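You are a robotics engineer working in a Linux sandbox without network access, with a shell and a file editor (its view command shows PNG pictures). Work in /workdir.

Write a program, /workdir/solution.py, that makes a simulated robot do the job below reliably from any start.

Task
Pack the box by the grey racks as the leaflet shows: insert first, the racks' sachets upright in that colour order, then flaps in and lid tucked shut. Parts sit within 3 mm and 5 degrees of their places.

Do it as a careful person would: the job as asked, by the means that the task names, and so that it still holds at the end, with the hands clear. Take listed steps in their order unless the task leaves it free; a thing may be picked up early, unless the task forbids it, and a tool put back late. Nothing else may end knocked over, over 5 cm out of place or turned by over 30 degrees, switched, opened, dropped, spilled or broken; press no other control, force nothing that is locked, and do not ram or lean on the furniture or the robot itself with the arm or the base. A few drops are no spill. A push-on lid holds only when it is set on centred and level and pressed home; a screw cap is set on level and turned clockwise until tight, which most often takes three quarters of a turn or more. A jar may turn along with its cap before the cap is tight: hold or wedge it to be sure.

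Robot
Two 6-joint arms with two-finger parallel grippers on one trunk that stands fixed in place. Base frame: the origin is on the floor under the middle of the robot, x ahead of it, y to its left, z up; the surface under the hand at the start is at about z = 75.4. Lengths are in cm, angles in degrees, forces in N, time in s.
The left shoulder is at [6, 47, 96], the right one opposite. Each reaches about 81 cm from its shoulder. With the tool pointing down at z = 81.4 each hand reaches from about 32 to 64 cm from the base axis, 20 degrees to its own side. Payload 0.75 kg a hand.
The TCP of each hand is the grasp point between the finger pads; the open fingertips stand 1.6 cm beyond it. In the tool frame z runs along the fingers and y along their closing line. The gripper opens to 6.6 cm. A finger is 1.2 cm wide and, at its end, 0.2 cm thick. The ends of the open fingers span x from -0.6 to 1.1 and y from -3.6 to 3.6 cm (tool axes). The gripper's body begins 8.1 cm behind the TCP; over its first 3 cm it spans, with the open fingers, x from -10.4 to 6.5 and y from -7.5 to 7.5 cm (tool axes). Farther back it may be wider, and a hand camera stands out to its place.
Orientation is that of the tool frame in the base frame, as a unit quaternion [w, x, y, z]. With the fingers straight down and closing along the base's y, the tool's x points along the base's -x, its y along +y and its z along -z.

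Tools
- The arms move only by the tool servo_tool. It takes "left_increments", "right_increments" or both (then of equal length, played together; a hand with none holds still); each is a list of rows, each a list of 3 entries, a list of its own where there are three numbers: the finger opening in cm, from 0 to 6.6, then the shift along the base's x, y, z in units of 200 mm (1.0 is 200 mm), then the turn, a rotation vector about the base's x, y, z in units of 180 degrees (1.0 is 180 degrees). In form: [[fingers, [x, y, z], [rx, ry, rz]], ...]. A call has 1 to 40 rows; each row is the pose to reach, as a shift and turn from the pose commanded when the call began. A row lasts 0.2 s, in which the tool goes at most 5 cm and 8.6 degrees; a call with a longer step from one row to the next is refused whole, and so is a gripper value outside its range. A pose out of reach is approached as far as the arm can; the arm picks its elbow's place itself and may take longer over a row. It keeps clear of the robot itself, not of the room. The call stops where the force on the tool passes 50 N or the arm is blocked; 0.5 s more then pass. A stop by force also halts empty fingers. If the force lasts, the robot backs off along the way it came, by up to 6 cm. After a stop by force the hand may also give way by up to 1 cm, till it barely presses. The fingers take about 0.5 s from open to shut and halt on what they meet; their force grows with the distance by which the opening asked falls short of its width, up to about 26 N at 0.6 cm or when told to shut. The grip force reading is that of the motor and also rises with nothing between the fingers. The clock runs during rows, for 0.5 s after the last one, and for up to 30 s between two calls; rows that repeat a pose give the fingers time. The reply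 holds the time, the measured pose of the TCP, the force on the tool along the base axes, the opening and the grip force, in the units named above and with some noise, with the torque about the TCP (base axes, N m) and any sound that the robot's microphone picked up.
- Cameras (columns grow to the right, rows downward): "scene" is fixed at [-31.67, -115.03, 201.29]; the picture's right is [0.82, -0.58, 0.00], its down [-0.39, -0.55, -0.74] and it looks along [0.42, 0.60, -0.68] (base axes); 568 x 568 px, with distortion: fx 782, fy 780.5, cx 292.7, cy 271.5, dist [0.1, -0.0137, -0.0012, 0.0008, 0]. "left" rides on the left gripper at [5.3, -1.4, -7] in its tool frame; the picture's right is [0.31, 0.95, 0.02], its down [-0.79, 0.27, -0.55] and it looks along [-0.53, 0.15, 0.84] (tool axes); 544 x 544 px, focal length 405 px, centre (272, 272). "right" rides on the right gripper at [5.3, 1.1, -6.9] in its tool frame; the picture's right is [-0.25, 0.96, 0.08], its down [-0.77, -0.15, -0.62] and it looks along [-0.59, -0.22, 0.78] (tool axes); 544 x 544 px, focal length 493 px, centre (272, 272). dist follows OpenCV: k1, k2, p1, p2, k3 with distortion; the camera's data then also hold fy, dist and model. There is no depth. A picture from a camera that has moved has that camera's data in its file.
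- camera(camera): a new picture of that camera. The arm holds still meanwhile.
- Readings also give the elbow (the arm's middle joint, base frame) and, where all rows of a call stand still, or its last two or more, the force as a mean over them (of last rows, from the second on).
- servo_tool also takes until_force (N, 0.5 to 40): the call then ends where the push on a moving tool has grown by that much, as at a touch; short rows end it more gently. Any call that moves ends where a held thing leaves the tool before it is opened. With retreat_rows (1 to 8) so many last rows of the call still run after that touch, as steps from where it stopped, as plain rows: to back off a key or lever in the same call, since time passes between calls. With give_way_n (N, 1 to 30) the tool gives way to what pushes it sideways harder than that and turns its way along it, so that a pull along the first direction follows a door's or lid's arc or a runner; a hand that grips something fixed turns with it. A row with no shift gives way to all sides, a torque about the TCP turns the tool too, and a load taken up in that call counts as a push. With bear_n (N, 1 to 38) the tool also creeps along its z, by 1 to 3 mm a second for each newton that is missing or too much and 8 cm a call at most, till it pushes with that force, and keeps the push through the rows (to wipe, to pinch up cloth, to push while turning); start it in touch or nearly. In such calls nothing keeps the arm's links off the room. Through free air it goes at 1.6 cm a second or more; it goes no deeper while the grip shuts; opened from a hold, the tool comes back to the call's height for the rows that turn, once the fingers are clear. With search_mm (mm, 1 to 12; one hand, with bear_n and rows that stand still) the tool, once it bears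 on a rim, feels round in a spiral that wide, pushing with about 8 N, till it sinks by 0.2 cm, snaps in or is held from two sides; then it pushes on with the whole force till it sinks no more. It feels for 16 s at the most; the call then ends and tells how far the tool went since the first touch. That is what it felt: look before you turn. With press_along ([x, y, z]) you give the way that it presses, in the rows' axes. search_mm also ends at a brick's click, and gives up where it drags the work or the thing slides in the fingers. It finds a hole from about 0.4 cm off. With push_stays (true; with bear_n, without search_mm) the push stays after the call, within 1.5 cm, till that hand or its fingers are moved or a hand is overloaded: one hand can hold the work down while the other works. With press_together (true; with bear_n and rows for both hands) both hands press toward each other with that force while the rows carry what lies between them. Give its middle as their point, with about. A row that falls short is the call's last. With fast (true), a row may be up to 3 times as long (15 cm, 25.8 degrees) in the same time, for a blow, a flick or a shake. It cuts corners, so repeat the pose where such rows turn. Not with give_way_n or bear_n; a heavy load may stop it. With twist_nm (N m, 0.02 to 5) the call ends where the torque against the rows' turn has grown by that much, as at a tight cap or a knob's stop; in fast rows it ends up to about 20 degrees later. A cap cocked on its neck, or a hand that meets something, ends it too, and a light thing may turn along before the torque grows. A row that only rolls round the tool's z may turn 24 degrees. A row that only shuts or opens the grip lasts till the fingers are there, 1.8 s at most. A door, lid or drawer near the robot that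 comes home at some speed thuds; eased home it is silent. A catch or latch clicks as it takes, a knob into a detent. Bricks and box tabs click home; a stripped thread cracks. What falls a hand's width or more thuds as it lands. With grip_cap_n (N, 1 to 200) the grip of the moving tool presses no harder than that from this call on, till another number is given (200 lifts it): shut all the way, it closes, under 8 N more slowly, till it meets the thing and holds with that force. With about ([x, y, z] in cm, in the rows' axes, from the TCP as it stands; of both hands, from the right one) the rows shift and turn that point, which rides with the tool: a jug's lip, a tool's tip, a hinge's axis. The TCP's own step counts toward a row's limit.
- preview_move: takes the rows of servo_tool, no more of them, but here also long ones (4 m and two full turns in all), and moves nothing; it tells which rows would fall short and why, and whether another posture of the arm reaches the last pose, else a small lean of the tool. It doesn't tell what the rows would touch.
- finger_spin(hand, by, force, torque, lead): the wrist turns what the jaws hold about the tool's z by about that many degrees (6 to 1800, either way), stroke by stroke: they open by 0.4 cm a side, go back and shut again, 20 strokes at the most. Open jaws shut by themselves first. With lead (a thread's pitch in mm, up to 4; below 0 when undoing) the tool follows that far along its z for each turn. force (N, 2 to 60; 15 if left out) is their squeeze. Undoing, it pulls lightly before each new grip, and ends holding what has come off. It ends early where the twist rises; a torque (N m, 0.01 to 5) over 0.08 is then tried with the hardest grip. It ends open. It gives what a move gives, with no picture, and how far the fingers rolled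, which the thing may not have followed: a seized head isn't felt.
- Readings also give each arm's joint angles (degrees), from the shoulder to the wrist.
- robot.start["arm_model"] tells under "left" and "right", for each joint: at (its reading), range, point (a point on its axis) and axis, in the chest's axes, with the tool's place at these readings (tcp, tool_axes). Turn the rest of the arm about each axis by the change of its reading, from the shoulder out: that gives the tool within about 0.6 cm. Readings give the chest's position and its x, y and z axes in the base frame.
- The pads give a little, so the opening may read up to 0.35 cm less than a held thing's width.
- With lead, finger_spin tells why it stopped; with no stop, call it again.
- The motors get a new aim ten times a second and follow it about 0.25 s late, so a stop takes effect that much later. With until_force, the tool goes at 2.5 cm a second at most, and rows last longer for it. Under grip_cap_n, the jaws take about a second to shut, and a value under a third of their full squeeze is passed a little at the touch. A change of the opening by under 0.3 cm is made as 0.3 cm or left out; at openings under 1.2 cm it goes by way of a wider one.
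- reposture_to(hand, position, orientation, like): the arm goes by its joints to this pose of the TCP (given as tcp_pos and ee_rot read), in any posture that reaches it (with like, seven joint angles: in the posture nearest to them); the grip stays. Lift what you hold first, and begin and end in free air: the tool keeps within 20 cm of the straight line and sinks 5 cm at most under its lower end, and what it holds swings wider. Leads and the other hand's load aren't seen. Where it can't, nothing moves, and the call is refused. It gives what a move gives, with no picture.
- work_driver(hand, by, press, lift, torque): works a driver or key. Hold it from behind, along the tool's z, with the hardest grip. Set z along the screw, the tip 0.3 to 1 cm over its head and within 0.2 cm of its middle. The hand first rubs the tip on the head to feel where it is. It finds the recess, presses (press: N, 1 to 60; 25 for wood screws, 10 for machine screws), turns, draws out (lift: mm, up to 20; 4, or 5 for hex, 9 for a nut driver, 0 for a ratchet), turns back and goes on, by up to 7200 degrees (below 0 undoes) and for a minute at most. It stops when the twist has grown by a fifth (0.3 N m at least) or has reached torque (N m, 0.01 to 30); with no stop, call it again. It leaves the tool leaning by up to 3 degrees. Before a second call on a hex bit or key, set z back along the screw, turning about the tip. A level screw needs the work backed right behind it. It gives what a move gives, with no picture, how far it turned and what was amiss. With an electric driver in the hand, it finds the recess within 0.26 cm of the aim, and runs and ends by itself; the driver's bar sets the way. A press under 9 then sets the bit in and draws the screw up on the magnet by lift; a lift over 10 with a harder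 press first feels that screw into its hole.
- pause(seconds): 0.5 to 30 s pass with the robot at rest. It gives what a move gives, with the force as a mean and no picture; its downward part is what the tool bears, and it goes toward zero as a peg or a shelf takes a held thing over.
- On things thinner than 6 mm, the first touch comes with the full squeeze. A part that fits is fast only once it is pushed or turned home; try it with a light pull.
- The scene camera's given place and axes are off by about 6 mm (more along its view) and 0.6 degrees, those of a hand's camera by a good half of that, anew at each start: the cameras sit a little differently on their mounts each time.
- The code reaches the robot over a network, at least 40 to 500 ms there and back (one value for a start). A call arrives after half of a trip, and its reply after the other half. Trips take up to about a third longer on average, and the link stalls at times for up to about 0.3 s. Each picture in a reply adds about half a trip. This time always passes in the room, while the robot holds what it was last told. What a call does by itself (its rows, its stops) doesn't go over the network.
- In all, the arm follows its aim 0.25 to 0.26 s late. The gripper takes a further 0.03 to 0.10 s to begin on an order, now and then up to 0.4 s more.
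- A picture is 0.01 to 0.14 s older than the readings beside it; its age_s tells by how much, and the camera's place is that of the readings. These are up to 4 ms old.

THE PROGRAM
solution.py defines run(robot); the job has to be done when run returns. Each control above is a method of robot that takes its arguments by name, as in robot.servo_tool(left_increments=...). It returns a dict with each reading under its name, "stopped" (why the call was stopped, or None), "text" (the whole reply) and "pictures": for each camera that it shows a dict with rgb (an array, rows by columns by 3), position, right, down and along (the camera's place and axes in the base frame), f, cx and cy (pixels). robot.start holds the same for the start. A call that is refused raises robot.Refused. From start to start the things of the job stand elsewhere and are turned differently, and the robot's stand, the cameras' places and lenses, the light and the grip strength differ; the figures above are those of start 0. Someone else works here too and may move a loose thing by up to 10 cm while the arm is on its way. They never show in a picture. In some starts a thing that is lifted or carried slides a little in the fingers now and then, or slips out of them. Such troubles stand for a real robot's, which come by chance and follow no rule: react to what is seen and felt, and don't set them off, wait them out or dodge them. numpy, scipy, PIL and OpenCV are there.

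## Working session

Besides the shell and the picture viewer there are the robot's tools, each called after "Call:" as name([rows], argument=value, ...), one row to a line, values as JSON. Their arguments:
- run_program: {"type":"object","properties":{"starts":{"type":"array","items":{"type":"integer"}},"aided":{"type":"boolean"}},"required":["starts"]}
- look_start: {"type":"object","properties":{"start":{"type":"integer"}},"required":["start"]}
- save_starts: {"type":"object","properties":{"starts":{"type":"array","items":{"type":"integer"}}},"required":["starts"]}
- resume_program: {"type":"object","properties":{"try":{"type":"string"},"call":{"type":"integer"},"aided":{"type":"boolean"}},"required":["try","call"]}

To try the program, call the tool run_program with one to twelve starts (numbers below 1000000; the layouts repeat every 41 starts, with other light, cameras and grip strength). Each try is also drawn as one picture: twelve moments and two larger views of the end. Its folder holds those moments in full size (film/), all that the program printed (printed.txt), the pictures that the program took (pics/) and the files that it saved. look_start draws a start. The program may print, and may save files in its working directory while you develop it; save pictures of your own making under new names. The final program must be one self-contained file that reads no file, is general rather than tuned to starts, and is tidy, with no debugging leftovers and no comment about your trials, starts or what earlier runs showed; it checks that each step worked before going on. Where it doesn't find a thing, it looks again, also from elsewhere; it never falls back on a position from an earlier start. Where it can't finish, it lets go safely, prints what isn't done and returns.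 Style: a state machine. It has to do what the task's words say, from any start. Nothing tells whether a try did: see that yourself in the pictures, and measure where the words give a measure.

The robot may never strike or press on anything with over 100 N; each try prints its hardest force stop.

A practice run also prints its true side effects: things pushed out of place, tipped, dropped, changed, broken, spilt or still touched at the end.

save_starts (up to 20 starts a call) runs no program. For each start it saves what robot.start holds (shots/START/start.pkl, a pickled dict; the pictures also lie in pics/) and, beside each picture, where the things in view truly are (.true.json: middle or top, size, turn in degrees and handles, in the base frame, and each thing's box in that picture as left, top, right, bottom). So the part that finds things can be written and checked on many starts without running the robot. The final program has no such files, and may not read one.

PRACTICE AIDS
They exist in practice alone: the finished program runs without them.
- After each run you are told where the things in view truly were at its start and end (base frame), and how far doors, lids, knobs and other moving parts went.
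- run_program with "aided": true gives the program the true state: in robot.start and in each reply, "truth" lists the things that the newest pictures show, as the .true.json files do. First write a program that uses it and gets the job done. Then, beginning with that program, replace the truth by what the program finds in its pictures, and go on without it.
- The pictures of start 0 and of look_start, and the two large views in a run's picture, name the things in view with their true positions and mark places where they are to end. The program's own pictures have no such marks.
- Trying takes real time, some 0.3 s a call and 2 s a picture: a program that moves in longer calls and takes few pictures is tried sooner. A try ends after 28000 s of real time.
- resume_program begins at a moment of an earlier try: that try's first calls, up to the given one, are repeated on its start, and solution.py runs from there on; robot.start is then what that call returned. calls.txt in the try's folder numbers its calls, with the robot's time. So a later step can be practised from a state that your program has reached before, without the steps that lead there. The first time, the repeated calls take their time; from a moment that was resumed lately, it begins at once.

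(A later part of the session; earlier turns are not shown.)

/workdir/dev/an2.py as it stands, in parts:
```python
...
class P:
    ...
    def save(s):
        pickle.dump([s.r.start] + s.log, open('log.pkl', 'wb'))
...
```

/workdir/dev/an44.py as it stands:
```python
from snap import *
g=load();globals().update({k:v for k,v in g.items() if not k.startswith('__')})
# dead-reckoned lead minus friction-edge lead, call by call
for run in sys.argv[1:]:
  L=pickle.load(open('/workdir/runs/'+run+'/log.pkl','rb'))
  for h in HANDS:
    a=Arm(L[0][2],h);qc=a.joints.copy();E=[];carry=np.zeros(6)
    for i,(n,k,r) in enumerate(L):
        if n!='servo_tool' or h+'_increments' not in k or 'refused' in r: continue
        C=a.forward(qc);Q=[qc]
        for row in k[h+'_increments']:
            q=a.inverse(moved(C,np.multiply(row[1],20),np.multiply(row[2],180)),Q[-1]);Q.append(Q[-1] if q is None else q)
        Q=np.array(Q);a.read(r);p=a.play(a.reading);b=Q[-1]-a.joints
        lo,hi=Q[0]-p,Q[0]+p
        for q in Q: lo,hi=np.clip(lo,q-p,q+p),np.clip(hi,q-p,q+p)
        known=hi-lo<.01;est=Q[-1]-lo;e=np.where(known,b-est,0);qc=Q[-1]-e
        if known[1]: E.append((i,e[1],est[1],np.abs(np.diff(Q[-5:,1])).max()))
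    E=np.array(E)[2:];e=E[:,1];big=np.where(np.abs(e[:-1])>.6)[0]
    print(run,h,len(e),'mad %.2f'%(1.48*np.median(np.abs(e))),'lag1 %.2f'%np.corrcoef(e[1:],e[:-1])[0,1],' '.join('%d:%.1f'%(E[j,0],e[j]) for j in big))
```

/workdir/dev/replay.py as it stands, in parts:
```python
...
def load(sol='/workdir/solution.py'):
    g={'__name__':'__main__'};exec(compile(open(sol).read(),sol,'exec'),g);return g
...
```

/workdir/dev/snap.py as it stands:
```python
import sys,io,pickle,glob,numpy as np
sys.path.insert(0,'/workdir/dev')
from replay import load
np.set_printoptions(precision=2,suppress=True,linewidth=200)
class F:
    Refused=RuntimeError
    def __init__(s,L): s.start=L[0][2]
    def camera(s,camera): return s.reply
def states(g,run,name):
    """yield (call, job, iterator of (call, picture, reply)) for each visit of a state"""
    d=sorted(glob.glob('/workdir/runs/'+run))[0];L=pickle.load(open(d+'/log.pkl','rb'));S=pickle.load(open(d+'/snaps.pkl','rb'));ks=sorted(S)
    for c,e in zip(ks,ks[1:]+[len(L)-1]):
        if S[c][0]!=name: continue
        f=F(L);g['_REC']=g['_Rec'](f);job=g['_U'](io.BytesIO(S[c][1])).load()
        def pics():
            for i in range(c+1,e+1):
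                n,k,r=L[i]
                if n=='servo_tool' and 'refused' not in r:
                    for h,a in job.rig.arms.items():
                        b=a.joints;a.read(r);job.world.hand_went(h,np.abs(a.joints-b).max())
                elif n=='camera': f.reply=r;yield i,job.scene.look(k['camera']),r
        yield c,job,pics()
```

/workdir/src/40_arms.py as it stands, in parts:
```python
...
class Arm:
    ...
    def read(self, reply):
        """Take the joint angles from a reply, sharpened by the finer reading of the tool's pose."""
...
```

```bash
cd /workdir/dev && python3 - <<'EOF'
s=open('an44.py').read()
s=s[:s.index("        if known[1]")]+'''        if known[1] and pk: R.append((e[1],est[1],pl,Q[-1,1]-Q[0,1],len(Q),np.abs(Q[-1]-Q[0])[3:].max(),any(x[0]=='servo_tool' for x in L[pi+1:i]),any(x[0]=='camera' for x in L[pi+1:i]),Q[-1,2]-Q[0,2],e[2],np.abs(np.diff(Q[-4:,1])).max(),i,Q[-1,4]-Q[0,4]))
        pk,pl,pi=known[1],est[1],i
R=np.array(R,float);np.save('/tmp/R.npy',R)
for name,m in (('short',R[:,5]<8),('long',R[:,5]>=8)):
  for s0 in (-1,1):
    for s1 in (-1,1):
      A=R[m&(np.sign(R[:,2])==s0)&(np.sign(R[:,1])==s1)]
      print(name,'prev',s0,'now',s1,len(A),'e %.2f %.2f'%(A[:,0].mean(),A[:,0].std()),'after other %.2f'%A[A[:,6]>0,0].mean(),'after cam %.2f'%A[A[:,7]>0,0].mean(),'direct %.2f'%A[A[:,6]+A[:,7]==0,0].mean())
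print(R[R[:,0]<-2.2][:25])
'''
s=s.replace("for run in sys.argv","R=[]\nfor run in sys.argv").replace("E=[];","pk=False;")
open('an45.py','w').write(s)
EOF
python3 an45.py 060_start208 060_start213 060_start216 2>/dev/null
```

```text
short prev -1 now -1 9 e 0.17 0.19 after other 0.16 after cam 0.17 direct nan
short prev -1 now 1 19 e 0.30 0.49 after other 0.35 after cam 0.35 direct 0.26
short prev 1 now -1 15 e -0.16 0.46 after other nan after cam 0.39 direct -0.36
short prev 1 now 1 147 e 0.04 0.25 after other 0.14 after cam 0.01 direct 0.03
long prev -1 now -1 93 e -0.35 0.61 after other -0.18 after cam -0.25 direct -0.38
long prev -1 now 1 182 e -0.48 0.74 after other -0.52 after cam -0.46 direct -0.39
long prev 1 now -1 109 e -0.58 0.91 after other -0.26 after cam -0.55 direct -0.66
long prev 1 now 1 132 e -0.43 0.94 after other -0.41 after cam -0.55 direct 0.18
[[ -2.67  -0.88   1.33 -52.2   21.   137.27   0.     1.    44.96   5.54   1.54 148.    11.22]
 [ -2.29   1.36  -1.3    8.29  15.    89.77   0.     1.   -11.58   3.82   2.3  207.    14.77]
 [ -2.4    1.35  -1.27   9.96  14.    90.96   0.     1.   -15.32   3.81   2.3  267.    17.15]
 [ -2.71  -0.88   1.35 -54.    21.   134.48   0.     1.    54.17   5.55   1.75 270.     1.43]
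 [ -4.26  -1.08   1.35 -38.34  21.   142.26   0.     1.    25.76   8.21   1.13 396.    15.94]
 [ -2.43  -0.9    1.35 -52.41  21.   139.77   0.     1.    49.27   5.28   1.57 430.     3.49]
 [ -2.3   -1.3    1.34 -12.01  17.    88.95   0.     1.    18.61   4.92   0.48 207.   -13.94]
 [ -2.36   1.32   1.26   4.19  16.    98.97   0.     1.    -7.93   4.28   0.3  238.     8.04]
 [ -4.91   1.36   1.31   4.43  16.    99.18   0.     1.    -8.88   9.47   0.36 333.     8.34]
 [ -2.92   1.34  -1.27   9.47  16.   107.96   0.     1.   -14.18   4.93   1.56 396.    14.39]
 [ -2.94   1.24   1.12   7.79  15.   113.48   1.     1.   -22.61   4.46   2.65 496.    18.39]
 [ -2.39   1.28  -1.03  17.45  15.   118.5    1.     0.   -41.9    3.67   3.11 524.    43.38]
 [ -3.11   1.34  -1.29   5.58  16.   109.57   0.     1.   -14.37   5.92   0.91 273.    19.18]
 [ -2.71   1.34   1.34  -1.49  19.   124.25   0.     1.    15.54   4.73   2.34 276.   -25.15]
 [ -3.74   1.34  -1.29   5.15  16.   109.45   0.     1.   -13.34   7.16   0.88 302.    18.02]
 [ -3.15   1.32   1.29   0.47  17.    99.28   0.     1.    -1.27   5.64   0.16 364.     4.14]
 [ -2.34   1.26  -1.15   6.53  14.    87.54   0.     0.   -30.9    3.72   1.53  50.    38.48]
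 [ -3.52   1.36   1.33   1.69  17.    99.04   0.     1.    -3.87   6.45   0.21 337.     5.91]
 [ -2.33   1.34  -1.31   3.3   17.   108.11   0.     1.    -2.42   4.02   1.17 400.     6.07]
 [ -2.42   1.23   1.04  11.9   15.   117.2    1.     1.   -29.42   3.63   2.71 440.    25.48]
 [ -2.56   1.23  -0.9   20.1   16.   116.55   1.     0.   -50.6    3.59   2.88 450.    54.19]
 [ -3.05   1.33   1.31   0.04  17.   100.45   0.     1.    -1.01   5.91   0.12 242.     4.7 ]
 [ -2.69   1.29   1.26   0.55  17.   100.93   0.     1.    -0.86   4.53   0.15 304.     3.73]]
```

```bash
cd /workdir && python3 - <<'EOF'
import pickle,numpy as np
np.set_printoptions(precision=2,suppress=True,linewidth=200)
L=pickle.load(open('runs/060_start213/log.pkl','rb'))
for h,cs in (('left',range(328,340)),('right',range(271,279))):
  for c in cs:
    n,k,r=L[c]
    if h+'_increments' not in k: continue
    p=next(L[i][2] for i in range(c-1,0,-1) if L[i][0]=='servo_tool')
    row=k[h+'_increments'][-1]
    print(c,len(k[h+'_increments']),'asked',np.multiply(row[1],20),np.multiply(row[2],180),'miss',np.subtract(r[h+'_tcp_pos'],p[h+'_tcp_pos'])-np.multiply(row[1],20),r[h+'_joint angles'])
EOF
```

```text
328 4 asked [ 0.37 -0.72  5.45] [-2.62 -1.35  0.24] miss [-0.2   0.61 -2.99] [57.6, 47.1, 0.0, 60.5, -19.0, 62.9, 55.1]
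329 3 asked [0. 0. 0.] [-0.  0.  0.] miss [ 0.03 -0.01  0.11] [57.6, 46.9, 0.0, 60.5, -18.9, 63.0, 55.0]
330 2 asked [-0.08  0.07  4.12] [-0.1   0.07  0.11] miss [ 0.12 -0.06 -0.11] [57.6, 44.4, 0.0, 57.3, -18.1, 68.3, 53.4]
331 6 asked [-3.51  0.86 -0.67] [  7.72  17.07 -19.44] miss [ 0.01 -0.32  2.56] [55.8, 46.4, 0.0, 47.8, -4.0, 85.0, 27.1]
333 15 asked [3.34 2.75 0.28] [  3.35   8.91 -93.53] miss [ 0.13 -0.15  0.12] [50.0, 55.7, 0.0, 29.5, -0.1, 100.4, -72.4]
336 20 asked [-17.31  23.81  14.44] [  3.72 -11.6  119.61] miss [ 0.47 -0.36  0.07] [48.4, -12.8, 0.0, 105.8, -4.1, 92.1, 45.2]
271 6 asked [-5.3   0.23 -0.39] [ 1.68  9.72 14.25] miss [0.28 0.07 0.6 ] [62.8, 44.5, 0.0, 54.1, -12.9, 72.8, 56.4]
273 15 asked [ 4.64 -5.6   1.34] [-16.02   9.63  95.09] miss [-0.28  0.16  2.27] [51.4, 50.5, 0.0, 34.5, 1.3, 96.9, -53.4]
276 18 asked [ 0.47  4.58 -4.75] [  20.    -23.58 -106.33] miss [ 0.14 -0.16 -0.11] [62.1, 51.7, 0.0, 45.3, -25.7, 76.6, 69.5]
277 5 asked [0.13 0.29 0.06] [ 5.36 -0.65  0.25] miss [-0.34 -0.22 -2.35] [61.8, 50.3, 0.0, 52.3, -25.0, 68.9, 72.4]
278 3 asked [ 0.03 -0.43 -4.26] [-2.22  0.88  0.18] miss [0.2  0.5  2.88] [61.6, 51.4, 0.0, 53.1, -25.5, 66.9, 73.1]
```

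```bash
cd /workdir && python3 - <<'EOF'
import pickle,numpy as np
L=pickle.load(open('runs/060_start213/log.pkl','rb'))
for c in list(range(73,85))+list(range(102,108)):
    n,k,r=L[c];T={t['name']:t for t in r.get('truth',[])};f=lambda n:(T[n]['centre'],T[n].get('yaw'),T[n].get('tilt')) if n in T else None
    print(c,r['left_tcp_pos'],r['left_wrist_force'],r['left_joint angles'][:4],f('slotted insert'),f('variety box'),T.get('variety box lid',{}).get('now'))
EOF
```

```text
73 [42.03, -0.16, 87.53] [-0.9, 2.1, -8.2] [59.8, 46.6, 0.0, 56.1] ([41.6, -0.9, 85.5], -95.0, 0) ([41.6, -0.5, 78.6], -95.0, 0) 115.1
74 [41.99, 0.45, 85.77] [2.7, -7.1, 4.2] [59.7, 46.4, 0.0, 60.0] ([41.6, -0.3, 83.7], -95.0, 0) ([41.6, -0.5, 78.6], -95.0, 0) 115.1
75 [41.97, 0.34, 86.28] [2.7, -6.3, 4.9] [59.7, 46.2, 0.0, 59.4] ([41.5, -0.4, 84.2], -95.0, 0) ([41.6, -0.5, 78.6], -95.0, 0) 115.1
76 [42.14, 0.42, 86.09] [2.1, -4.4, 5.4] [59.7, 46.7, 0.0, 59.0] ([41.7, -0.3, 84.0], -95.0, 0) ([41.6, -0.5, 78.6], -95.0, 0) 115.1
77 [42.2, 0.14, 85.99] [2.3, -4.0, 4.9] [59.6, 47.0, 0.0, 58.4] ([41.8, -0.6, 83.9], -95.0, 0) ([41.6, -0.5, 78.6], -95.0, 0) 115.1
78 [42.32, 0.57, 86.12] [-1.0, 1.0, 3.8] [59.4, 46.6, 0.0, 59.1] ([41.9, -0.2, 84.0], -95.0, 0) ([41.6, -0.5, 78.6], -95.0, 0) 115.1
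79 [42.27, 0.38, 85.87] [2.8, -4.3, 4.9] [59.4, 46.9, 0.0, 58.9] ([41.8, -0.4, 83.8], -95.0, 0) ([41.6, -0.5, 78.6], -95.0, 0) 115.1
80 [41.92, 0.49, 81.12] [2.0, -3.9, 4.4] [59.8, 50.2, 0.0, 62.0] ([41.9, -0.3, 79.2], -95.0, 31) ([41.8, -0.4, 78.6], -95.0, 0) 115.1
81 [42.33, 0.05, 80.98] [-10.2, 18.8, 17.1] [59.8, 50.8, 0.0, 61.6] ([42.2, -0.8, 79.1], -95.0, 30) ([42.1, -0.9, 78.6], -95.0, 0) 115.1
82 [42.5, -0.13, 80.86] [-2.2, 1.1, 25.9] [59.6, 51.0, 0.0, 61.3] ([42.3, -1.0, 79.0], -95.0, 29) ([42.2, -1.0, 78.6], -95.0, 0) 115.1
83 [41.55, 0.59, 86.32] [-0.9, 1.6, -8.6] [59.6, 46.7, 0.0, 57.9] ([41.4, -0.1, 84.5], -94.0, 26) ([41.6, -0.1, 78.6], -96.0, 0) 115.1
84 [42.51, -0.25, 89.75] [-1.4, 2.0, -6.8] [59.6, 45.1, 0.0, 55.0] ([42.5, -1.0, 88.0], -95.0, 29) ([41.6, -0.1, 78.6], -96.0, 0) 115.1
102 [49.97, 19.66, 81.42] [1.1, -1.8, 4.7] [37.9, 33.5, 0.0, 93.5] ([49.9, 19.2, 76.6], -94.0, 0) ([41.6, -0.1, 78.6], -96.0, 0) None
103 [50.23, 19.95, 80.31] [-1.0, 1.1, 4.4] [37.4, 34.8, 0.0, 93.7] ([49.9, 19.2, 76.6], -94.0, 0) ([41.6, -0.1, 78.6], -96.0, 0) None
104 [50.45, 19.98, 79.58] [-5.7, 5.5, 13.3] [37.4, 35.8, 0.0, 93.7] ([50.2, 18.9, 76.6], -93.0, 0) ([41.6, -0.1, 78.6], -96.0, 0) None
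105 [50.66, 19.68, 79.55] [-1.2, 2.7, 16.3] [37.5, 36.1, 0.0, 93.5] ([50.3, 18.5, 76.6], -94.0, 0) ([41.6, -0.1, 78.6], -96.0, 0) None
106 [50.69, 19.45, 79.55] [3.4, -2.7, 14.6] [37.7, 36.2, 0.0, 93.4] ([50.4, 18.7, 76.6], -94.0, 0) ([41.6, -0.1, 78.6], -96.0, 0) None
107 [50.68, 19.49, 79.52] [-5.2, 5.5, 13.7] [37.6, 36.2, 0.0, 93.4] ([50.4, 18.6, 76.6], -94.0, 0) ([41.6, -0.1, 78.6], -96.0, 0) None
```

```bash
cd /workdir; wc -l src/*.py; cp -r src out/src_060; sed -n 1,520p src/70_job.py
```

```text
    98 src/10_geom.py
   169 src/20_shapes.py
   333 src/30_vision.py
   331 src/40_arms.py
   226 src/50_plan.py
   312 src/60_scene.py
   679 src/70_job.py
  2148 total


# ---------------------------------------------------------------- the job

GRIP_CAP = 9
SACHET_BITE, SACHET_HOVER, SACHET_CARRY = 1.35, 8.6, 10.3
SACHET_LEAN, RELEASE_OPENING = 2.4, 0.9
LID_ANGLES = np.r_[0:50, 50:130:2]


class Job:
    """The state machine. Each state is a method that gives the name of the next one."""

    def __init__(self, robot):
        self.rig = Rig(robot)
        self.world, self.scene = self.rig.world, Scene(self.rig)
        self.sachet = self.hand = self.grip = self.pitch = self.taken_at = self.left_at = None
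        self.visits = Counter()

    def insert_top(self):
        T = self.world.thing("insert")
        return pose((0, 0, wrap(yaw_of(T) + 25, 180) - 25), T[:3, 3] + (0, 0, RIB_TOP * self.world.scale))

    def seat(self, sachet):
        """The pose in which a sachet is to end."""
        insert = self.scene.insert_in_box
        return self.scene.in_box(shift(y=insert[1, 3]) @ box_seat(sachet.slot) @ rot_z(yaw_of(insert)))

    def packed(self):
        return [sachet for sachet in self.scene.sachets if sachet.status == "packed"]

    def held(self):
        return self.world.hand(self.hand) @ self.grip

    def take_up(self, hand, T, outline):
        self.hand, self.taken_at = hand, self.world.hand(hand)
        self.grip = inv(self.taken_at) @ T
        self.scene.loads[hand] = placed(self.grip, outline)

    def let_go(self, opening):
        self.left_at = self.held()
        self.rig.grip(self.hand, opening)
        self.grip, self.scene.loads[self.hand] = None, np.zeros((0, 4))

    def free_hands(self):
        return HANDS if self.grip is None else (OTHER[self.hand],)

    def sight_box(self, picture):
        before, shape = self.scene.box, self.scene.spot("box", picture, 12)
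        if not shape:
            raise Trouble("the box can't be seen")
        by, turn = gap(before, self.scene.box)
        if norm(by) > 2 or norm(turn) > 10:
            raise Trouble("the box has moved")
        return shape

    def survey(self):
        scene = self.scene = Scene(self.rig)
        self.rig.go_both({hand: [shift(27, SIDE[hand] * 21, 106) @ pointing(0, -8)] for hand in HANDS},
                         opening=6.6, grip_cap_n=GRIP_CAP)
        left = scene.find_rack("left", (39, 21))
        right = scene.find_rack("right", left - (0, 43, 0))
        order = scene.read_leaflet()
        first = scene.find("box", HANDS[::-1], (left + right) / 2 + (7, 0, 0))
        for hand in (first, OTHER[first]):
            scene.locate("box", hand, 26, -SIDE[hand] * 10, -8)
            scene.locate("box", hand, 27, -SIDE[hand] * 65, 22)
            scene.park(hand)
        scene.find("insert", ["left"], left + (14, 0, 0))
        sachets = scene.find_sachets("left") + scene.find_sachets("right")
        for sachet, colour in zip(sachets, name_colours([sachet.hue for sachet in sachets], 2)):
            sachet.colour = colour
        if not all(same_colour(sachet.hue, HUES[sachet.colour]) for sachet in sachets):
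            raise Trouble("the racks don't show two sachets of each colour")
        scene.sachets = sorted(sachets, key=lambda sachet: order.index(sachet.colour))
        for slot, sachet in enumerate(scene.sachets):
            sachet.slot = slot
        note(order, [s.colour[0] + s.hand[0] for s in scene.sachets])  #D
        return "place_box"

    def stages(self):
        """The moves that are still to be made: that of the insert, and those of the sachets."""
        scene = self.scene
        insert = [("left", self.insert_top(), shift(z=RIB_TOP))] * ("insert" in scene.known)
        sachets = [(sachet.hand, scene.top_of(sachet), scaled(box_seat(sachet.slot), self.world.scale))
                   for sachet in scene.sachets if sachet.status != "packed"]
        return [moves for moves in (insert, sachets) if moves]

    def place_box(self):
        """Slide the box to where both hands reach it for the next stage of the work."""
        scene, planner = self.scene, Planner(self.scene)
        gain = 1 if "insert" in scene.known else planner.SLIDE_COST
        plan = planner.place_for(scene.box, self.stages(), self.free_hands(), gain)
        if not plan:
            return "next_step"
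        hand, route = plan
        note('  plan', hand, route[-1][:2, 3], float(yaw_of(route[-1])))  #D

        def grip(box, above=0.0):
            return box_grip(box, self.world.scale, hand, planner.filled, above)

        before = scene.box
        scene.park(OTHER[hand])
        if norm(gap(before, scene.locate("box", hand))[0]) > 1:
            raise Trouble("the box has moved")
        scene.travel(hand, grip(scene.box, 6), opening=6.6)
        self.sight_box(scene.look(hand))
        self.rig.move(hand, grip(scene.box, 4), opening=3)
        self.rig.settle(hand, grip(scene.box), (0.5, 0.35, 0.3))
        self.rig.grip(hand, 0, grip_cap_n=GRIP_CAP)
        self.rig.move(hand, *[moved(grip(T), (0, 0, 0.3)) for T in [scene.box] + route], speed=6)
        self.rig.move(hand, grip(route[-1]), speed=4)
        self.rig.grip(hand, 3)
        self.rig.move(hand, grip(route[-1], 6))
        self.world.put("box", route[-1], 1)
        if norm(gap(route[-1], scene.locate("box", hand))[0]) > 2:
            raise Trouble("the box didn't come along")
        scene.park(hand)
        return "next_step"

    def next_step(self):
        scene = self.scene
        if scene.insert_in_box is None:
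            return "set_insert" if self.grip is not None else "take_insert" if "insert" in scene.known else "check_insert"
        self.sachet = next((sachet for sachet in scene.sachets if sachet.status != "packed"), None)
        if self.sachet:
            return {"racked": "take_sachet", "held": "aim_sachet", "lost": "check_sachet"}[self.sachet.status]
        return "check_flaps" if scene.lid == LID_OPEN else "check_lid"

    def take_insert(self):
        """Grip the insert across its five middle ribs, no deeper than lets the fingers open between them."""
        scene, world, scale = self.scene, self.world, self.world.scale
        scene.locate("insert", "left", 24, yaw_of(self.insert_top()))
        pitch, _ = Planner(scene).pitch_for("left", self.insert_top(), scene.in_box(shift(z=RIB_TOP)), scene.box)
        span = (4 * RIB_PITCH + 0.55) * scale
        bite = RIB_TOP - RIB_FLANK + finger_depth(0.52, pitch)
        scene.travel("left", tips_at(self.insert_top() @ shift(-2.5), 0, pitch, -2.5), opening=span + 0.35)
        if not world.measure("insert", scene.look("left"), INSERT, 0.65, (12, 8, 5, 3, 2)):
            raise Trouble("the insert isn't under the hand")
        top = self.insert_top() @ shift(0.25)
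        self.rig.move("left", *[tips_at(top, 0, pitch, depth) for depth in (-3.7, -2.2)], speed=4.5, rest=0)
        self.rig.settle("left", tips_at(top, 0, pitch, -0.9), (0.25, 0.12, 0.3))
        self.rig.settle("left", tips_at(top, 0, pitch, bite), (0.3, 0.25, 0.12))
        width = self.rig.grip("left", 0, grip_cap_n=GRIP_CAP)
        note('  width', float(width), float(span), 'pitch', pitch)  #D
        if abs(width - span) > 0.4:
            self.rig.grip("left", min(width + 0.3, 6.6))
            raise Trouble("the fingers missed the insert's ribs")
        self.take_up("left", self.insert_top() @ shift(z=-RIB_TOP * scale),
                     balls_at(lattice(np.linspace(-5, 5, 4), np.linspace(-6.8, 6.8, 5), 0)))
        scene.known.discard("insert")
        self.rig.lift("left", 10.5, speed=8)
        return "set_insert"

    def watch(self, hand, T, tool, headings=(82, 70, 58, 46, 35), pitches=(32, 22)):
        """Turn a hand's camera on the pose T from the box's side, clear of the other hand at the pose tool."""
        avoid = [block(shift(*ball[:3]), (0, 0, -8), (0, 0, 3), ball[3] + 1) for ball in placed(tool, BODY_BALLS)]
        views = [(distance, yaw_of(self.scene.box) - SIDE[hand] * heading, pitch)
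                 for heading in headings for pitch in pitches for distance in (26, 30)]
        self.scene.face(hand, T[:3, 3], views, avoid)

    def set_insert(self):
        scene, world = self.scene, self.world

        def holding(height, back=0.0):
            return scene.in_box(shift(back, 0, height)) @ inv(self.grip)

        self.watch("right", scene.in_box(shift(z=7.5)), holding(7.5))
        self.sight_box(scene.look("right"))
        scene.travel("left", holding(11))
        for height in (9.4, 7.7):
            self.rig.settle("left", holding(height), (0.3, 0.3, 0.4))
            box_seen = False
            for hand, doubt in (("left", spread(0.2, 0.15, 0.2, 1, 3, 1)), ("right", spread(0.15, 0.05, 0.15, 0.5, 1, 0.5))):
                picture = scene.look(hand)
                fit = fit_shape(picture, INSERT, world.view(picture, self.held()), doubt, (6, 4, 3, 2, 1.5))
                note('  held', hand, float(fit.support), fit.change); mark(picture, fit.pose, INSERT)  #D
                box_seen |= bool(scene.spot("box", picture.without(apply(fit.pose, INSERT.points))))
                if fit.support > 0.6:
                    self.grip = inv(world.hand("left")) @ world.unview(picture, fit.pose)
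                elif hand == "left" and self.rig.arms[hand].squeezes:
                    return "return_insert"
                elif hand == "left":
                    raise Trouble("the insert isn't in the hand")
            compare(self, 'insert', self.held() @ shift(z=1.35))  #D
            if not box_seen:
                raise Trouble("the box isn't under the insert")
        self.rig.move("left", holding(8.8, 0.12), speed=6, rest=0)
        self.rig.settle("left", holding(7.2, 0.12), (0.1, 0.08, 0.3))
        self.rig.move("left", holding(5.7, 0.12), holding(4), holding(2.2), speed=4.5, rest=0)
        miss, _ = gap(holding(2.2), world.hand("left"))
        if norm(miss) > 0.9 or norm(self.rig.settle("left", holding(0.6), (0.13, 0.3, 0.3))) > 0.9:
            self.rig.lift("left", 9, speed=6)
            return "return_insert"
        self.drop_insert()
        return "check_insert"

    def drop_insert(self):
        """Let the insert go, working the fingers until it no longer hangs on them by its ribs."""
        arm = self.rig.arms["left"]
        self.let_go(arm.width + 0.3)
        self.rig.lift("left", 1.2, speed=4.5, rest=0)
        for _ in range(5):
            if self.rig.grip("left", 6.6) > 6.45:
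                break
            note('  WEDGED')  #D
            self.rig.grip("left", arm.width - 0.4)
        self.rig.lift("left", 8)

    def return_insert(self):
        """Set an insert that has turned in the fingers back on the table, to take it anew."""
        self.scene.park("right")
        self.scene.travel("left", moved(self.taken_at, (0, 0, 8)), speed=10)
        self.rig.go("left", moved(self.taken_at, (0, 0, 0.4)), speed=4)
        self.drop_insert()
        return "seek_insert"

    def check_insert(self):
        scene, world = self.scene, self.world
        scene.shapes["box"] = OPEN_BOX
        scene.face("left", scene.in_box(shift(z=4))[:3, 3],
                   [(distance, yaw_of(scene.box), pitch) for pitch in (-15, -8, 0, 8, 16) for distance in (24, 21, 19)])
        picture = scene.look("left")
        world.loosen("box", 0.2)
        self.sight_box(picture)
        floor = world.view(picture, scene.in_box(shift(z=BOX_FLOOR)))
        fit = fit_shape(picture, RIBS, floor, spread(0.15, 0.15, 0.1, 0.5, 0.5, 1), (4, 3, 2, 1.2))
        note('  insert in box', float(fit.support), fit.change); mark(picture, fit.pose, RIBS)  #D
        compare(self, 'insert', world.unview(picture, fit.pose) @ shift(z=1.35))  #D
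        if fit.support < 0.6:
            return "seek_insert"
        scene.insert_in_box = nudged(np.eye(4), fit.change * [1, 1, 0, 0, 0, 1])
        return "place_box"

    def seek_insert(self):
        self.scene.find("insert", ["left"], self.left_at[:3, 3])
        return "take_insert"

    def sight_sachet(self, sachet, views, spans, least):
        """Look at a sachet in its rack until it is about where it was expected."""
        scene, hand = self.scene, sachet.hand
        for _ in range(3):
            top = scene.top_of(sachet)
            scene.face(hand, top[:3, 3] - (0, 0, 1), [(d, yaw_of(top) + heading, p) for d, heading, p in views])
            picture = scene.look(hand)
            expected = self.world.view(picture, top)
            T, quality = search_sachet(picture, sachet.hue, expected, spans)
            note('  sight', float(quality), difference(expected, T)); mark(picture, T)  #D
            if quality < least:
                break
            sachet.sighting = Sighting(hand, picture.joints, T)
            if (np.abs(difference(expected, T)[:2]) < 0.7 * np.array(spans[:2]) + 0.1).all():
                return
        scene.find_in_rack(sachet)
        raise Trouble(f"the {sachet.colour} sachet isn't where it was")

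    def take_sachet(self):
        scene, world, sachet, hand = self.scene, self.world, self.sachet, self.sachet.hand
        self.pitch, _ = Planner(scene).pitch_for(hand, scene.top_of(sachet), self.seat(sachet), scene.box)
        if norm(gap(world.hand(OTHER[hand]), scene.box)[0][:2]) < 14:
            scene.park(OTHER[hand])
        slants = [(d, SIDE[hand] * heading, 8) for heading in (-55, -40, 55) for d in (22, 26)]
        self.sight_sachet(sachet, slants, (2.4, 1.5, 0, 0, 0, 8), 0.3)
        edgewise = [(d, -SIDE[hand] * 15, pitch) for d in (17, 21, 25) for pitch in (5, 15)]
        self.sight_sachet(sachet, edgewise, (0, 0.9, 0, 0, 0, 4), 0.15)
        top = scene.top_of(sachet)
        scene.travel(hand, tips_at(top, 0, self.pitch, -2.5), opening=2)
        self.rig.move(hand, tips_at(top, 0, self.pitch, -0.6), speed=5, rest=0)
        self.pinch_sachet(hand, top)
        return self.draw_out(hand, top)

    def pinch_sachet(self, hand, top):
        """Pinch a sachet below its thin seal, going deeper if the fingers find no thickness."""
        for bite in (SACHET_BITE, SACHET_BITE + 0.5):
            self.rig.settle(hand, tips_at(top, 0, self.pitch, bite), (0.4, 0.25, 0.15))
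            width = self.rig.grip(hand, 0, grip_cap_n=GRIP_CAP)
            note('  pitch', self.pitch, 'width', float(width))  #D
            if self.rig.arms[hand].squeezes and width < 0.7:
                return
            if self.rig.grip(hand, width + RELEASE_OPENING) < width + 0.4:
                self.rig.grip(hand, 2.5)
        raise Trouble(f"the fingers missed the {self.sachet.colour} sachet")

    def draw_out(self, hand, top):
        self.sachet.status = "held"
        self.take_up(hand, top, balls_at(lattice(np.linspace(-4.7, 4.7, 5), 0, [0, -3, -6]), 0.2))
        self.grip[1, 3] = 0
        self.rig.lift(hand, 3, speed=5, rest=0)
        self.rig.lift(hand, self.seat(self.sachet)[2, 3] + SACHET_CARRY - self.held()[2, 3], speed=12, rest=0)
        return "aim_sachet"

    def box_in(self, picture):
        """The box's pose as this one picture shows it."""
        shape, doubt = self.sight_box(picture), spread(0.1, 0.1, 0.08, 0.25, 0.25, 0.3)
        return fit_shape(picture, shape, self.world.view(picture, self.scene.box), doubt, (3, 2, 1.2)).pose

    def sight_held(self, cov):
        """See with the other hand where the sachet hangs over the box, given the doubt about that. Gives the fit."""
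        scene, world, hue, picture = self.scene, self.world, self.sachet.hue, self.rig.look(OTHER[self.hand])
        T, quality = search_sachet(picture, hue, world.view(picture, self.held()), (2, 0, 1.2, 0, 12, 0))
        if quality < 0.15:
            raise Trouble(f"the {self.sachet.colour} sachet can't be seen in the hand")
        before = scene.box
        over_box = inv(before) @ self.held()
        expected = self.box_in(scene.past_other_hand(picture).without(apply(T, SACHET_BODY))) @ scaled(over_box, 1 / world.scale)
        slip = difference(expected, T) * [1, 0, 1, 0, 1, 0]
        cov = cov + spread(*difference(before, scene.box)) + spread(*slip) * (norm(slip / [1, 1, 1, 9, 9, 9]) > 0.8)
        fit = fit_sachet(picture, hue, expected, cov + spread(0.03, 0.03, 0.03, 0.2, 0.2, 0.2), T)
        note('  held', float(quality), float(fit.support), fit.change); mark(picture, fit.pose, SACHET)  #D
        self.grip = inv(world.hand(self.hand)) @ scene.box @ nudged(over_box, fit.change)
        hang(self)  #D
        return fit

    def lean(self):
        """A sachet is set down leaning on the rib away from the others, as it would else topple farther."""
        return -SACHET_LEAN if self.sachet.slot == 9 else SACHET_LEAN

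    def holding(self, height):
        """The tool pose that holds the sachet this far above its seat, a little askew if the arm's reach demands it."""
        seat, tall, arm = self.seat(self.sachet), SACHET_HEIGHT * self.world.scale, self.rig.arms[self.hand]
        tool = shift(0.04, 0, -tall) @ rot_x(self.lean()) @ shift(z=tall) @ inv(self.grip)
        skew = min(range(-6, 7), key=lambda yaw: 1e-3 * abs(yaw)
                   + lack(arm.slack_in_reach(seat @ pose((0, 0, yaw), (0, 0, height)) @ tool), 1.1))
        return seat @ pose((0, 0, skew), (0, 0, height)) @ tool

    def aim_sachet(self):
        """Measure the sachet over its slot from two sides, and anew if it hung far from where it was thought."""
        hand, other, before = self.hand, OTHER[self.hand], self.grip
        middle = self.seat(self.sachet) @ shift(z=SACHET_HOVER - 5.5)
        self.watch(other, middle, self.holding(SACHET_HOVER), (48, 55, 40, 62), (27, 35))
        picture = self.scene.look(other)
        self.sight_box(picture.without(apply(self.world.view(picture, self.held()), SACHET_BODY)))
        self.scene.travel(hand, self.holding(SACHET_CARRY), speed=12)
        self.rig.settle(hand, self.holding(SACHET_HOVER), (0.6, 0.6, 0.5))
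        about_pinch = np.eye(6)
        about_pinch[1, 3] = -np.radians(SACHET_BITE)
        first = self.sight_held(about_pinch @ spread(0.4, 0.2, 0.3, 5, 3, 5) @ about_pinch.T)
        self.watch(other, middle, self.holding(SACHET_HOVER))
        second = self.sight_held(first.cov)
        sure = min(first.support, second.support) > 0.65 and norm(second.change[3:]) < 3
        if (sure and norm(gap(before, self.grip)[0]) < 0.8) or self.visits["aim_sachet", self.sachet] % 3 == 0:
            return "set_sachet"
        return "aim_sachet"

    def set_sachet(self):
        """Lower the sachet into its slot as far as the fingers have room."""
        hand = self.hand
        self.rig.move(hand, self.holding(SACHET_HOVER - 1.8), self.holding(4.6), speed=5, rest=0)
        self.rig.settle(hand, self.holding(3.1), (0.25, 0.12, 0.3))
        hang(self)  #D
        lift = 0.05 + min(self.finger_lift(self.holding(0)), 0.7)
        miss = self.rig.settle(hand, self.holding(lift), (0.09, 0.15, 0.22), hop=max(1.5 - lift, 0.9))
        trace(self, 'low'); self.rig.look(OTHER[hand])  #D
        if norm(miss) > 0.7:
            self.rig.lift(hand, SACHET_HOVER, speed=6)
            return "aim_sachet"
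        return "release_sachet"

    def finger_lift(self, tool):
        """How much higher than at this pose the fingers must stay to clear neighbours, walls and flaps."""
        slot, taken, lifts = self.sachet.slot, [sachet.slot for sachet in self.packed()], [0.0]
        T = inv(self.seat(self.sachet)) @ tool
        for side in (1, -1):
            _, ys, zs = apply(T, (FINGER_BACK + (0, 0.25, 0)) * (1, side, 1)).T / self.world.scale
            wall = BOX_Y - 0.12 - 4.5 * RIB_PITCH - side * self.scene.insert_in_box[1, 3]
            limits = [(RIB_PITCH + (0.1 if side * self.lean() > 0 else 0.3), 0)] * (slot - side in taken)
            limits += [(wall, 0.35), (wall + 1.3, 2.55)] * (slot - side not in range(10))
            lifts += [z - np.interp(y, side * ys, zs) for y, z in limits]
        return max(lifts)

    def release_sachet(self):
        """Let go, then shut the fingers just above the seat: they take the sachet again if it hasn't sunk in."""
        hand, tool = self.hand, self.world.hand(self.hand)
        rise = self.seat(self.sachet)[2, 3] + SACHET_BITE - apply(tool, FINGERTIPS)[2]
        raised = moved(self.held(), (0, 0, rise))
        self.let_go(RELEASE_OPENING)
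        self.sachet.status = "lost"
        self.rig.lift(hand, rise, speed=6, rest=0)
        self.rig.grip(hand, 0)
        trace(self, 'test')  #D
        if self.rig.arms[hand].squeezes:
            return self.draw_out(hand, raised)
        self.rig.lift(hand, 4, opening=1.8, rest=0)
        return "check_sachet"

    def look_into_box(self, headings, pitches):
        """A close picture of the sachets' tops, and the box's pose in it."""
        scene = self.scene
        views = [(distance, yaw_of(scene.box) - SIDE[self.hand] * heading, pitch)
                 for heading in headings for pitch in pitches for distance in (18, 21)]
        scene.face(self.hand, self.seat(self.sachet)[:3, 3], views)
        picture = scene.look(self.hand)
        return picture, self.box_in(picture)

    def sight_ribs(self, picture, box):
        """Follow the insert, which has a little play in the box."""
        scene = self.scene
        bodies = [apply(box @ box_seat(slot), SACHET_BODY) for slot in range(self.sachet.slot + 1)]
        fit = fit_shape(picture.without(*bodies), RIBS, box @ scene.insert_in_box @ shift(z=BOX_FLOOR),
                        spread(0.08, 0.12, 0.02, 0.1, 0.1, 0.5), (4, 3, 2, 1.2))
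        note('  ribs', float(fit.support), fit.count, fit.change)  #D
        if fit.support > 0.7:
            scene.insert_in_box = nudged(scene.insert_in_box, fit.change * [1, 1, 0, 0, 0, 1])

    def check_sachet(self):
        """Measure from above and from the side where the sachet's top edge has come to rest."""
        scene, sachet = self.scene, self.sachet
        self.world.loosen("box", 0.1)
        picture, box = self.look_into_box([0], range(-15, 50, 10))
        self.sight_ribs(picture, box)
        seat = scaled(inv(scene.box) @ self.seat(sachet), 1 / self.world.scale)
        across, edge = top_edge(picture, sachet.hue, box @ seat)
        mark(picture, box @ seat @ shift(y=across), _TOP)  #D
        picture, box = self.look_into_box((90, 72, 55), range(0, 45, 10))
        T = box @ seat @ shift(y=across)
        _, border = search_sachet(picture, sachet.hue, T, (0, 0, 0.2, 0, 0, 0))
        shifts = [side_edges(picture, sachet.hue, T), None]
        picture = scene.look(OTHER[self.hand])
        with suppress(Trouble):
            shifts[1] = side_edges(picture, sachet.hue, self.box_in(picture) @ seat @ shift(y=across))
        note('  ENDS', shifts)  #D
        seen = [(x, weight) for x, weight in zip(shifts + [0], (1, 3, 0.3)) if x is not None]
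        sachet.offset = np.average([x for x, _ in seen], weights=[weight for _, weight in seen]), across
        top_note(self, sachet, edge, border)  #D
        beside = abs(across) > 0.6
        if edge + border < 0.15 or (beside and edge < 0.15):
            return "seek_sachet"
        if beside or (abs(sachet.offset[0]) > 0.2 and sachet.retaken < 2):
            return "retake_sachet"
        sachet.status = "packed"
        return "place_box" if sachet is scene.sachets[-1] else "next_step"

    def retake_sachet(self):
        """Take a sachet that stands wrongly in the box by its top edge."""
        scene, sachet, hand = self.scene, self.sachet, self.hand
        sachet.retaken += 1
        top = self.seat(sachet) @ shift(*sachet.offset)
        self.pitch, _ = Planner(scene).pitch_for(hand, top, top, scene.box)
        scene.travel(hand, tips_at(top, 0, self.pitch, -5), opening=RELEASE_OPENING)
        self.rig.move(hand, tips_at(top, 0, self.pitch, -2.6), speed=5)
        self.rig.settle(hand, tips_at(top, 0, self.pitch, -1.0), (0.3, 0.12, 0.3))
        self.pinch_sachet(hand, top)
        return self.draw_out(hand, top)

    def seek_sachet(self):
        if not self.scene.find_in_rack(self.sachet):
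            raise Trouble(f"the {self.sachet.colour} sachet is neither in its slot nor in its rack")
        self.sachet.status = "racked"
        return "next_step"

    def push(self, hand, *poses, speed=2.5, touching=True, **how):
        """Move in touch with the box, going on where the robot takes a card that springs away for a lost load."""
        for _ in range(4):
            if not self.rig.go(hand, *poses, speed=speed, touching=touching, **how):
                tell(self, hand)  #D
                return
            here = self.world.hand(hand)
            poses = poses[np.argmin([norm(gap(here, T)[0]) for T in poses]):]
        raise Trouble(f"the {hand} hand can't get on")

    def flap_stands(self, picture, side):
        box = self.world.view(picture, self.scene.box)
        folded, standing = (max(edge_support(picture, Shape(flap_parts(side, angle)[0], step=0.2), box) for angle in angles)
                            for angles in (range(25, 55, 3), range(100, 155, 3)))
        note('  flaps', side, float(folded), float(standing))  #D
        return standing > 0.55 and folded < 0.71

    def check_flaps(self):
        scene = self.scene
        scene.park("right")
        scene.locate("box", "left", 26, yaw_of(scene.box), 0)
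        sachets(self)  #D
        if scene.shapes["box"] is OPEN_BOX:
            return "fold_flaps"
        picture = scene.look("left")
        doubtful = [side for side in SIDE.values() if self.flap_stands(picture, side)]
        if doubtful:
            scene.park("left")
            scene.locate("box", "right", 29, yaw_of(scene.box), 0)
            picture = scene.look("right")
            scene.park("right")
        return "fold_flaps" if any(self.flap_stands(picture, side) for side in doubtful) else "lower_lid"

    def fold_flaps(self):
        """Fold both flaps at once, so that the box isn't pushed aside."""
        scene = self.scene
        closing = Closing(scene.box, self.world.scale)
        for hand in HANDS:
            self.rig.grip(hand, 0)
            scene.travel(hand, closing.flap(hand, 10, 11), closing.flap_sweep(hand)[0])
        scene.shapes["box"] = BOX_AND_LID
        self.rig.go_both({hand: closing.flap_sweep(hand)[1:] for hand in HANDS}, speed=2.5, touching=True)
        tell(self, 'left'); tell(self, 'right')  #D
        for hand in HANDS:
            self.push(hand, closing.flap(hand, 5.7, 9), closing.flap(hand, 9, 13), speed=6)
        return "check_flaps"

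    def lower_lid(self):
        """Draw the lid forward while both flaps are held in, then crease its hinge."""
        scene, closing = self.scene, Closing(self.scene.box, self.world.scale)
        scene.travel("left", moved(closing.hook(127, y=12), (0, 0, 3)), opening=6.6)
        self.rig.grip("right", 0)
        scene.travel("right", closing.flap("right", 7.5, 11))
        self.push("right", *closing.flap_sweep("right")[1:])
        scene.shapes["box"], scene.lid = BOX_BODY, 70
        self.push("left", closing.hook(127), closing.hook(100), closing.hook(82, 6.5), closing.drawing(6.6, 27, 8.6), speed=6)
        for opening, lean, z in ((6.6, 27, 6.7), (5.8, 33, 6.7), (5, 36, 6.7), (4, 35, 6.6), (4, 35, 6.1)):
            self.push("left", closing.drawing(opening, lean, z), opening=opening)
        self.push("right", closing.flap("right", 5.7, 7.5), closing.flap("right", 10, 8.5), closing.over_lid(11, 16),
                  closing.over_lid(4.5, 16), closing.over_lid(4.5, 12.3), speed=6)
        self.push("left", closing.drawing(4, 35, 7.3), closing.drawing(4, 35, 8, 10), speed=4)
        self.push("left", closing.drawing(4, 5, 14, 17), speed=16)
        self.push("right", closing.over_lid(4.5, 7.7), speed=4)
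        self.push("right", closing.over_lid(4.5, 14), speed=6)
        scene.lid = 30
        return "check_lid"

    def sight_lid(self, heading, pitch):
        """For each of LID_ANGLES, how well one view bears out the lid, and a tuck flap that sticks out from it."""
        scene = self.scene
```

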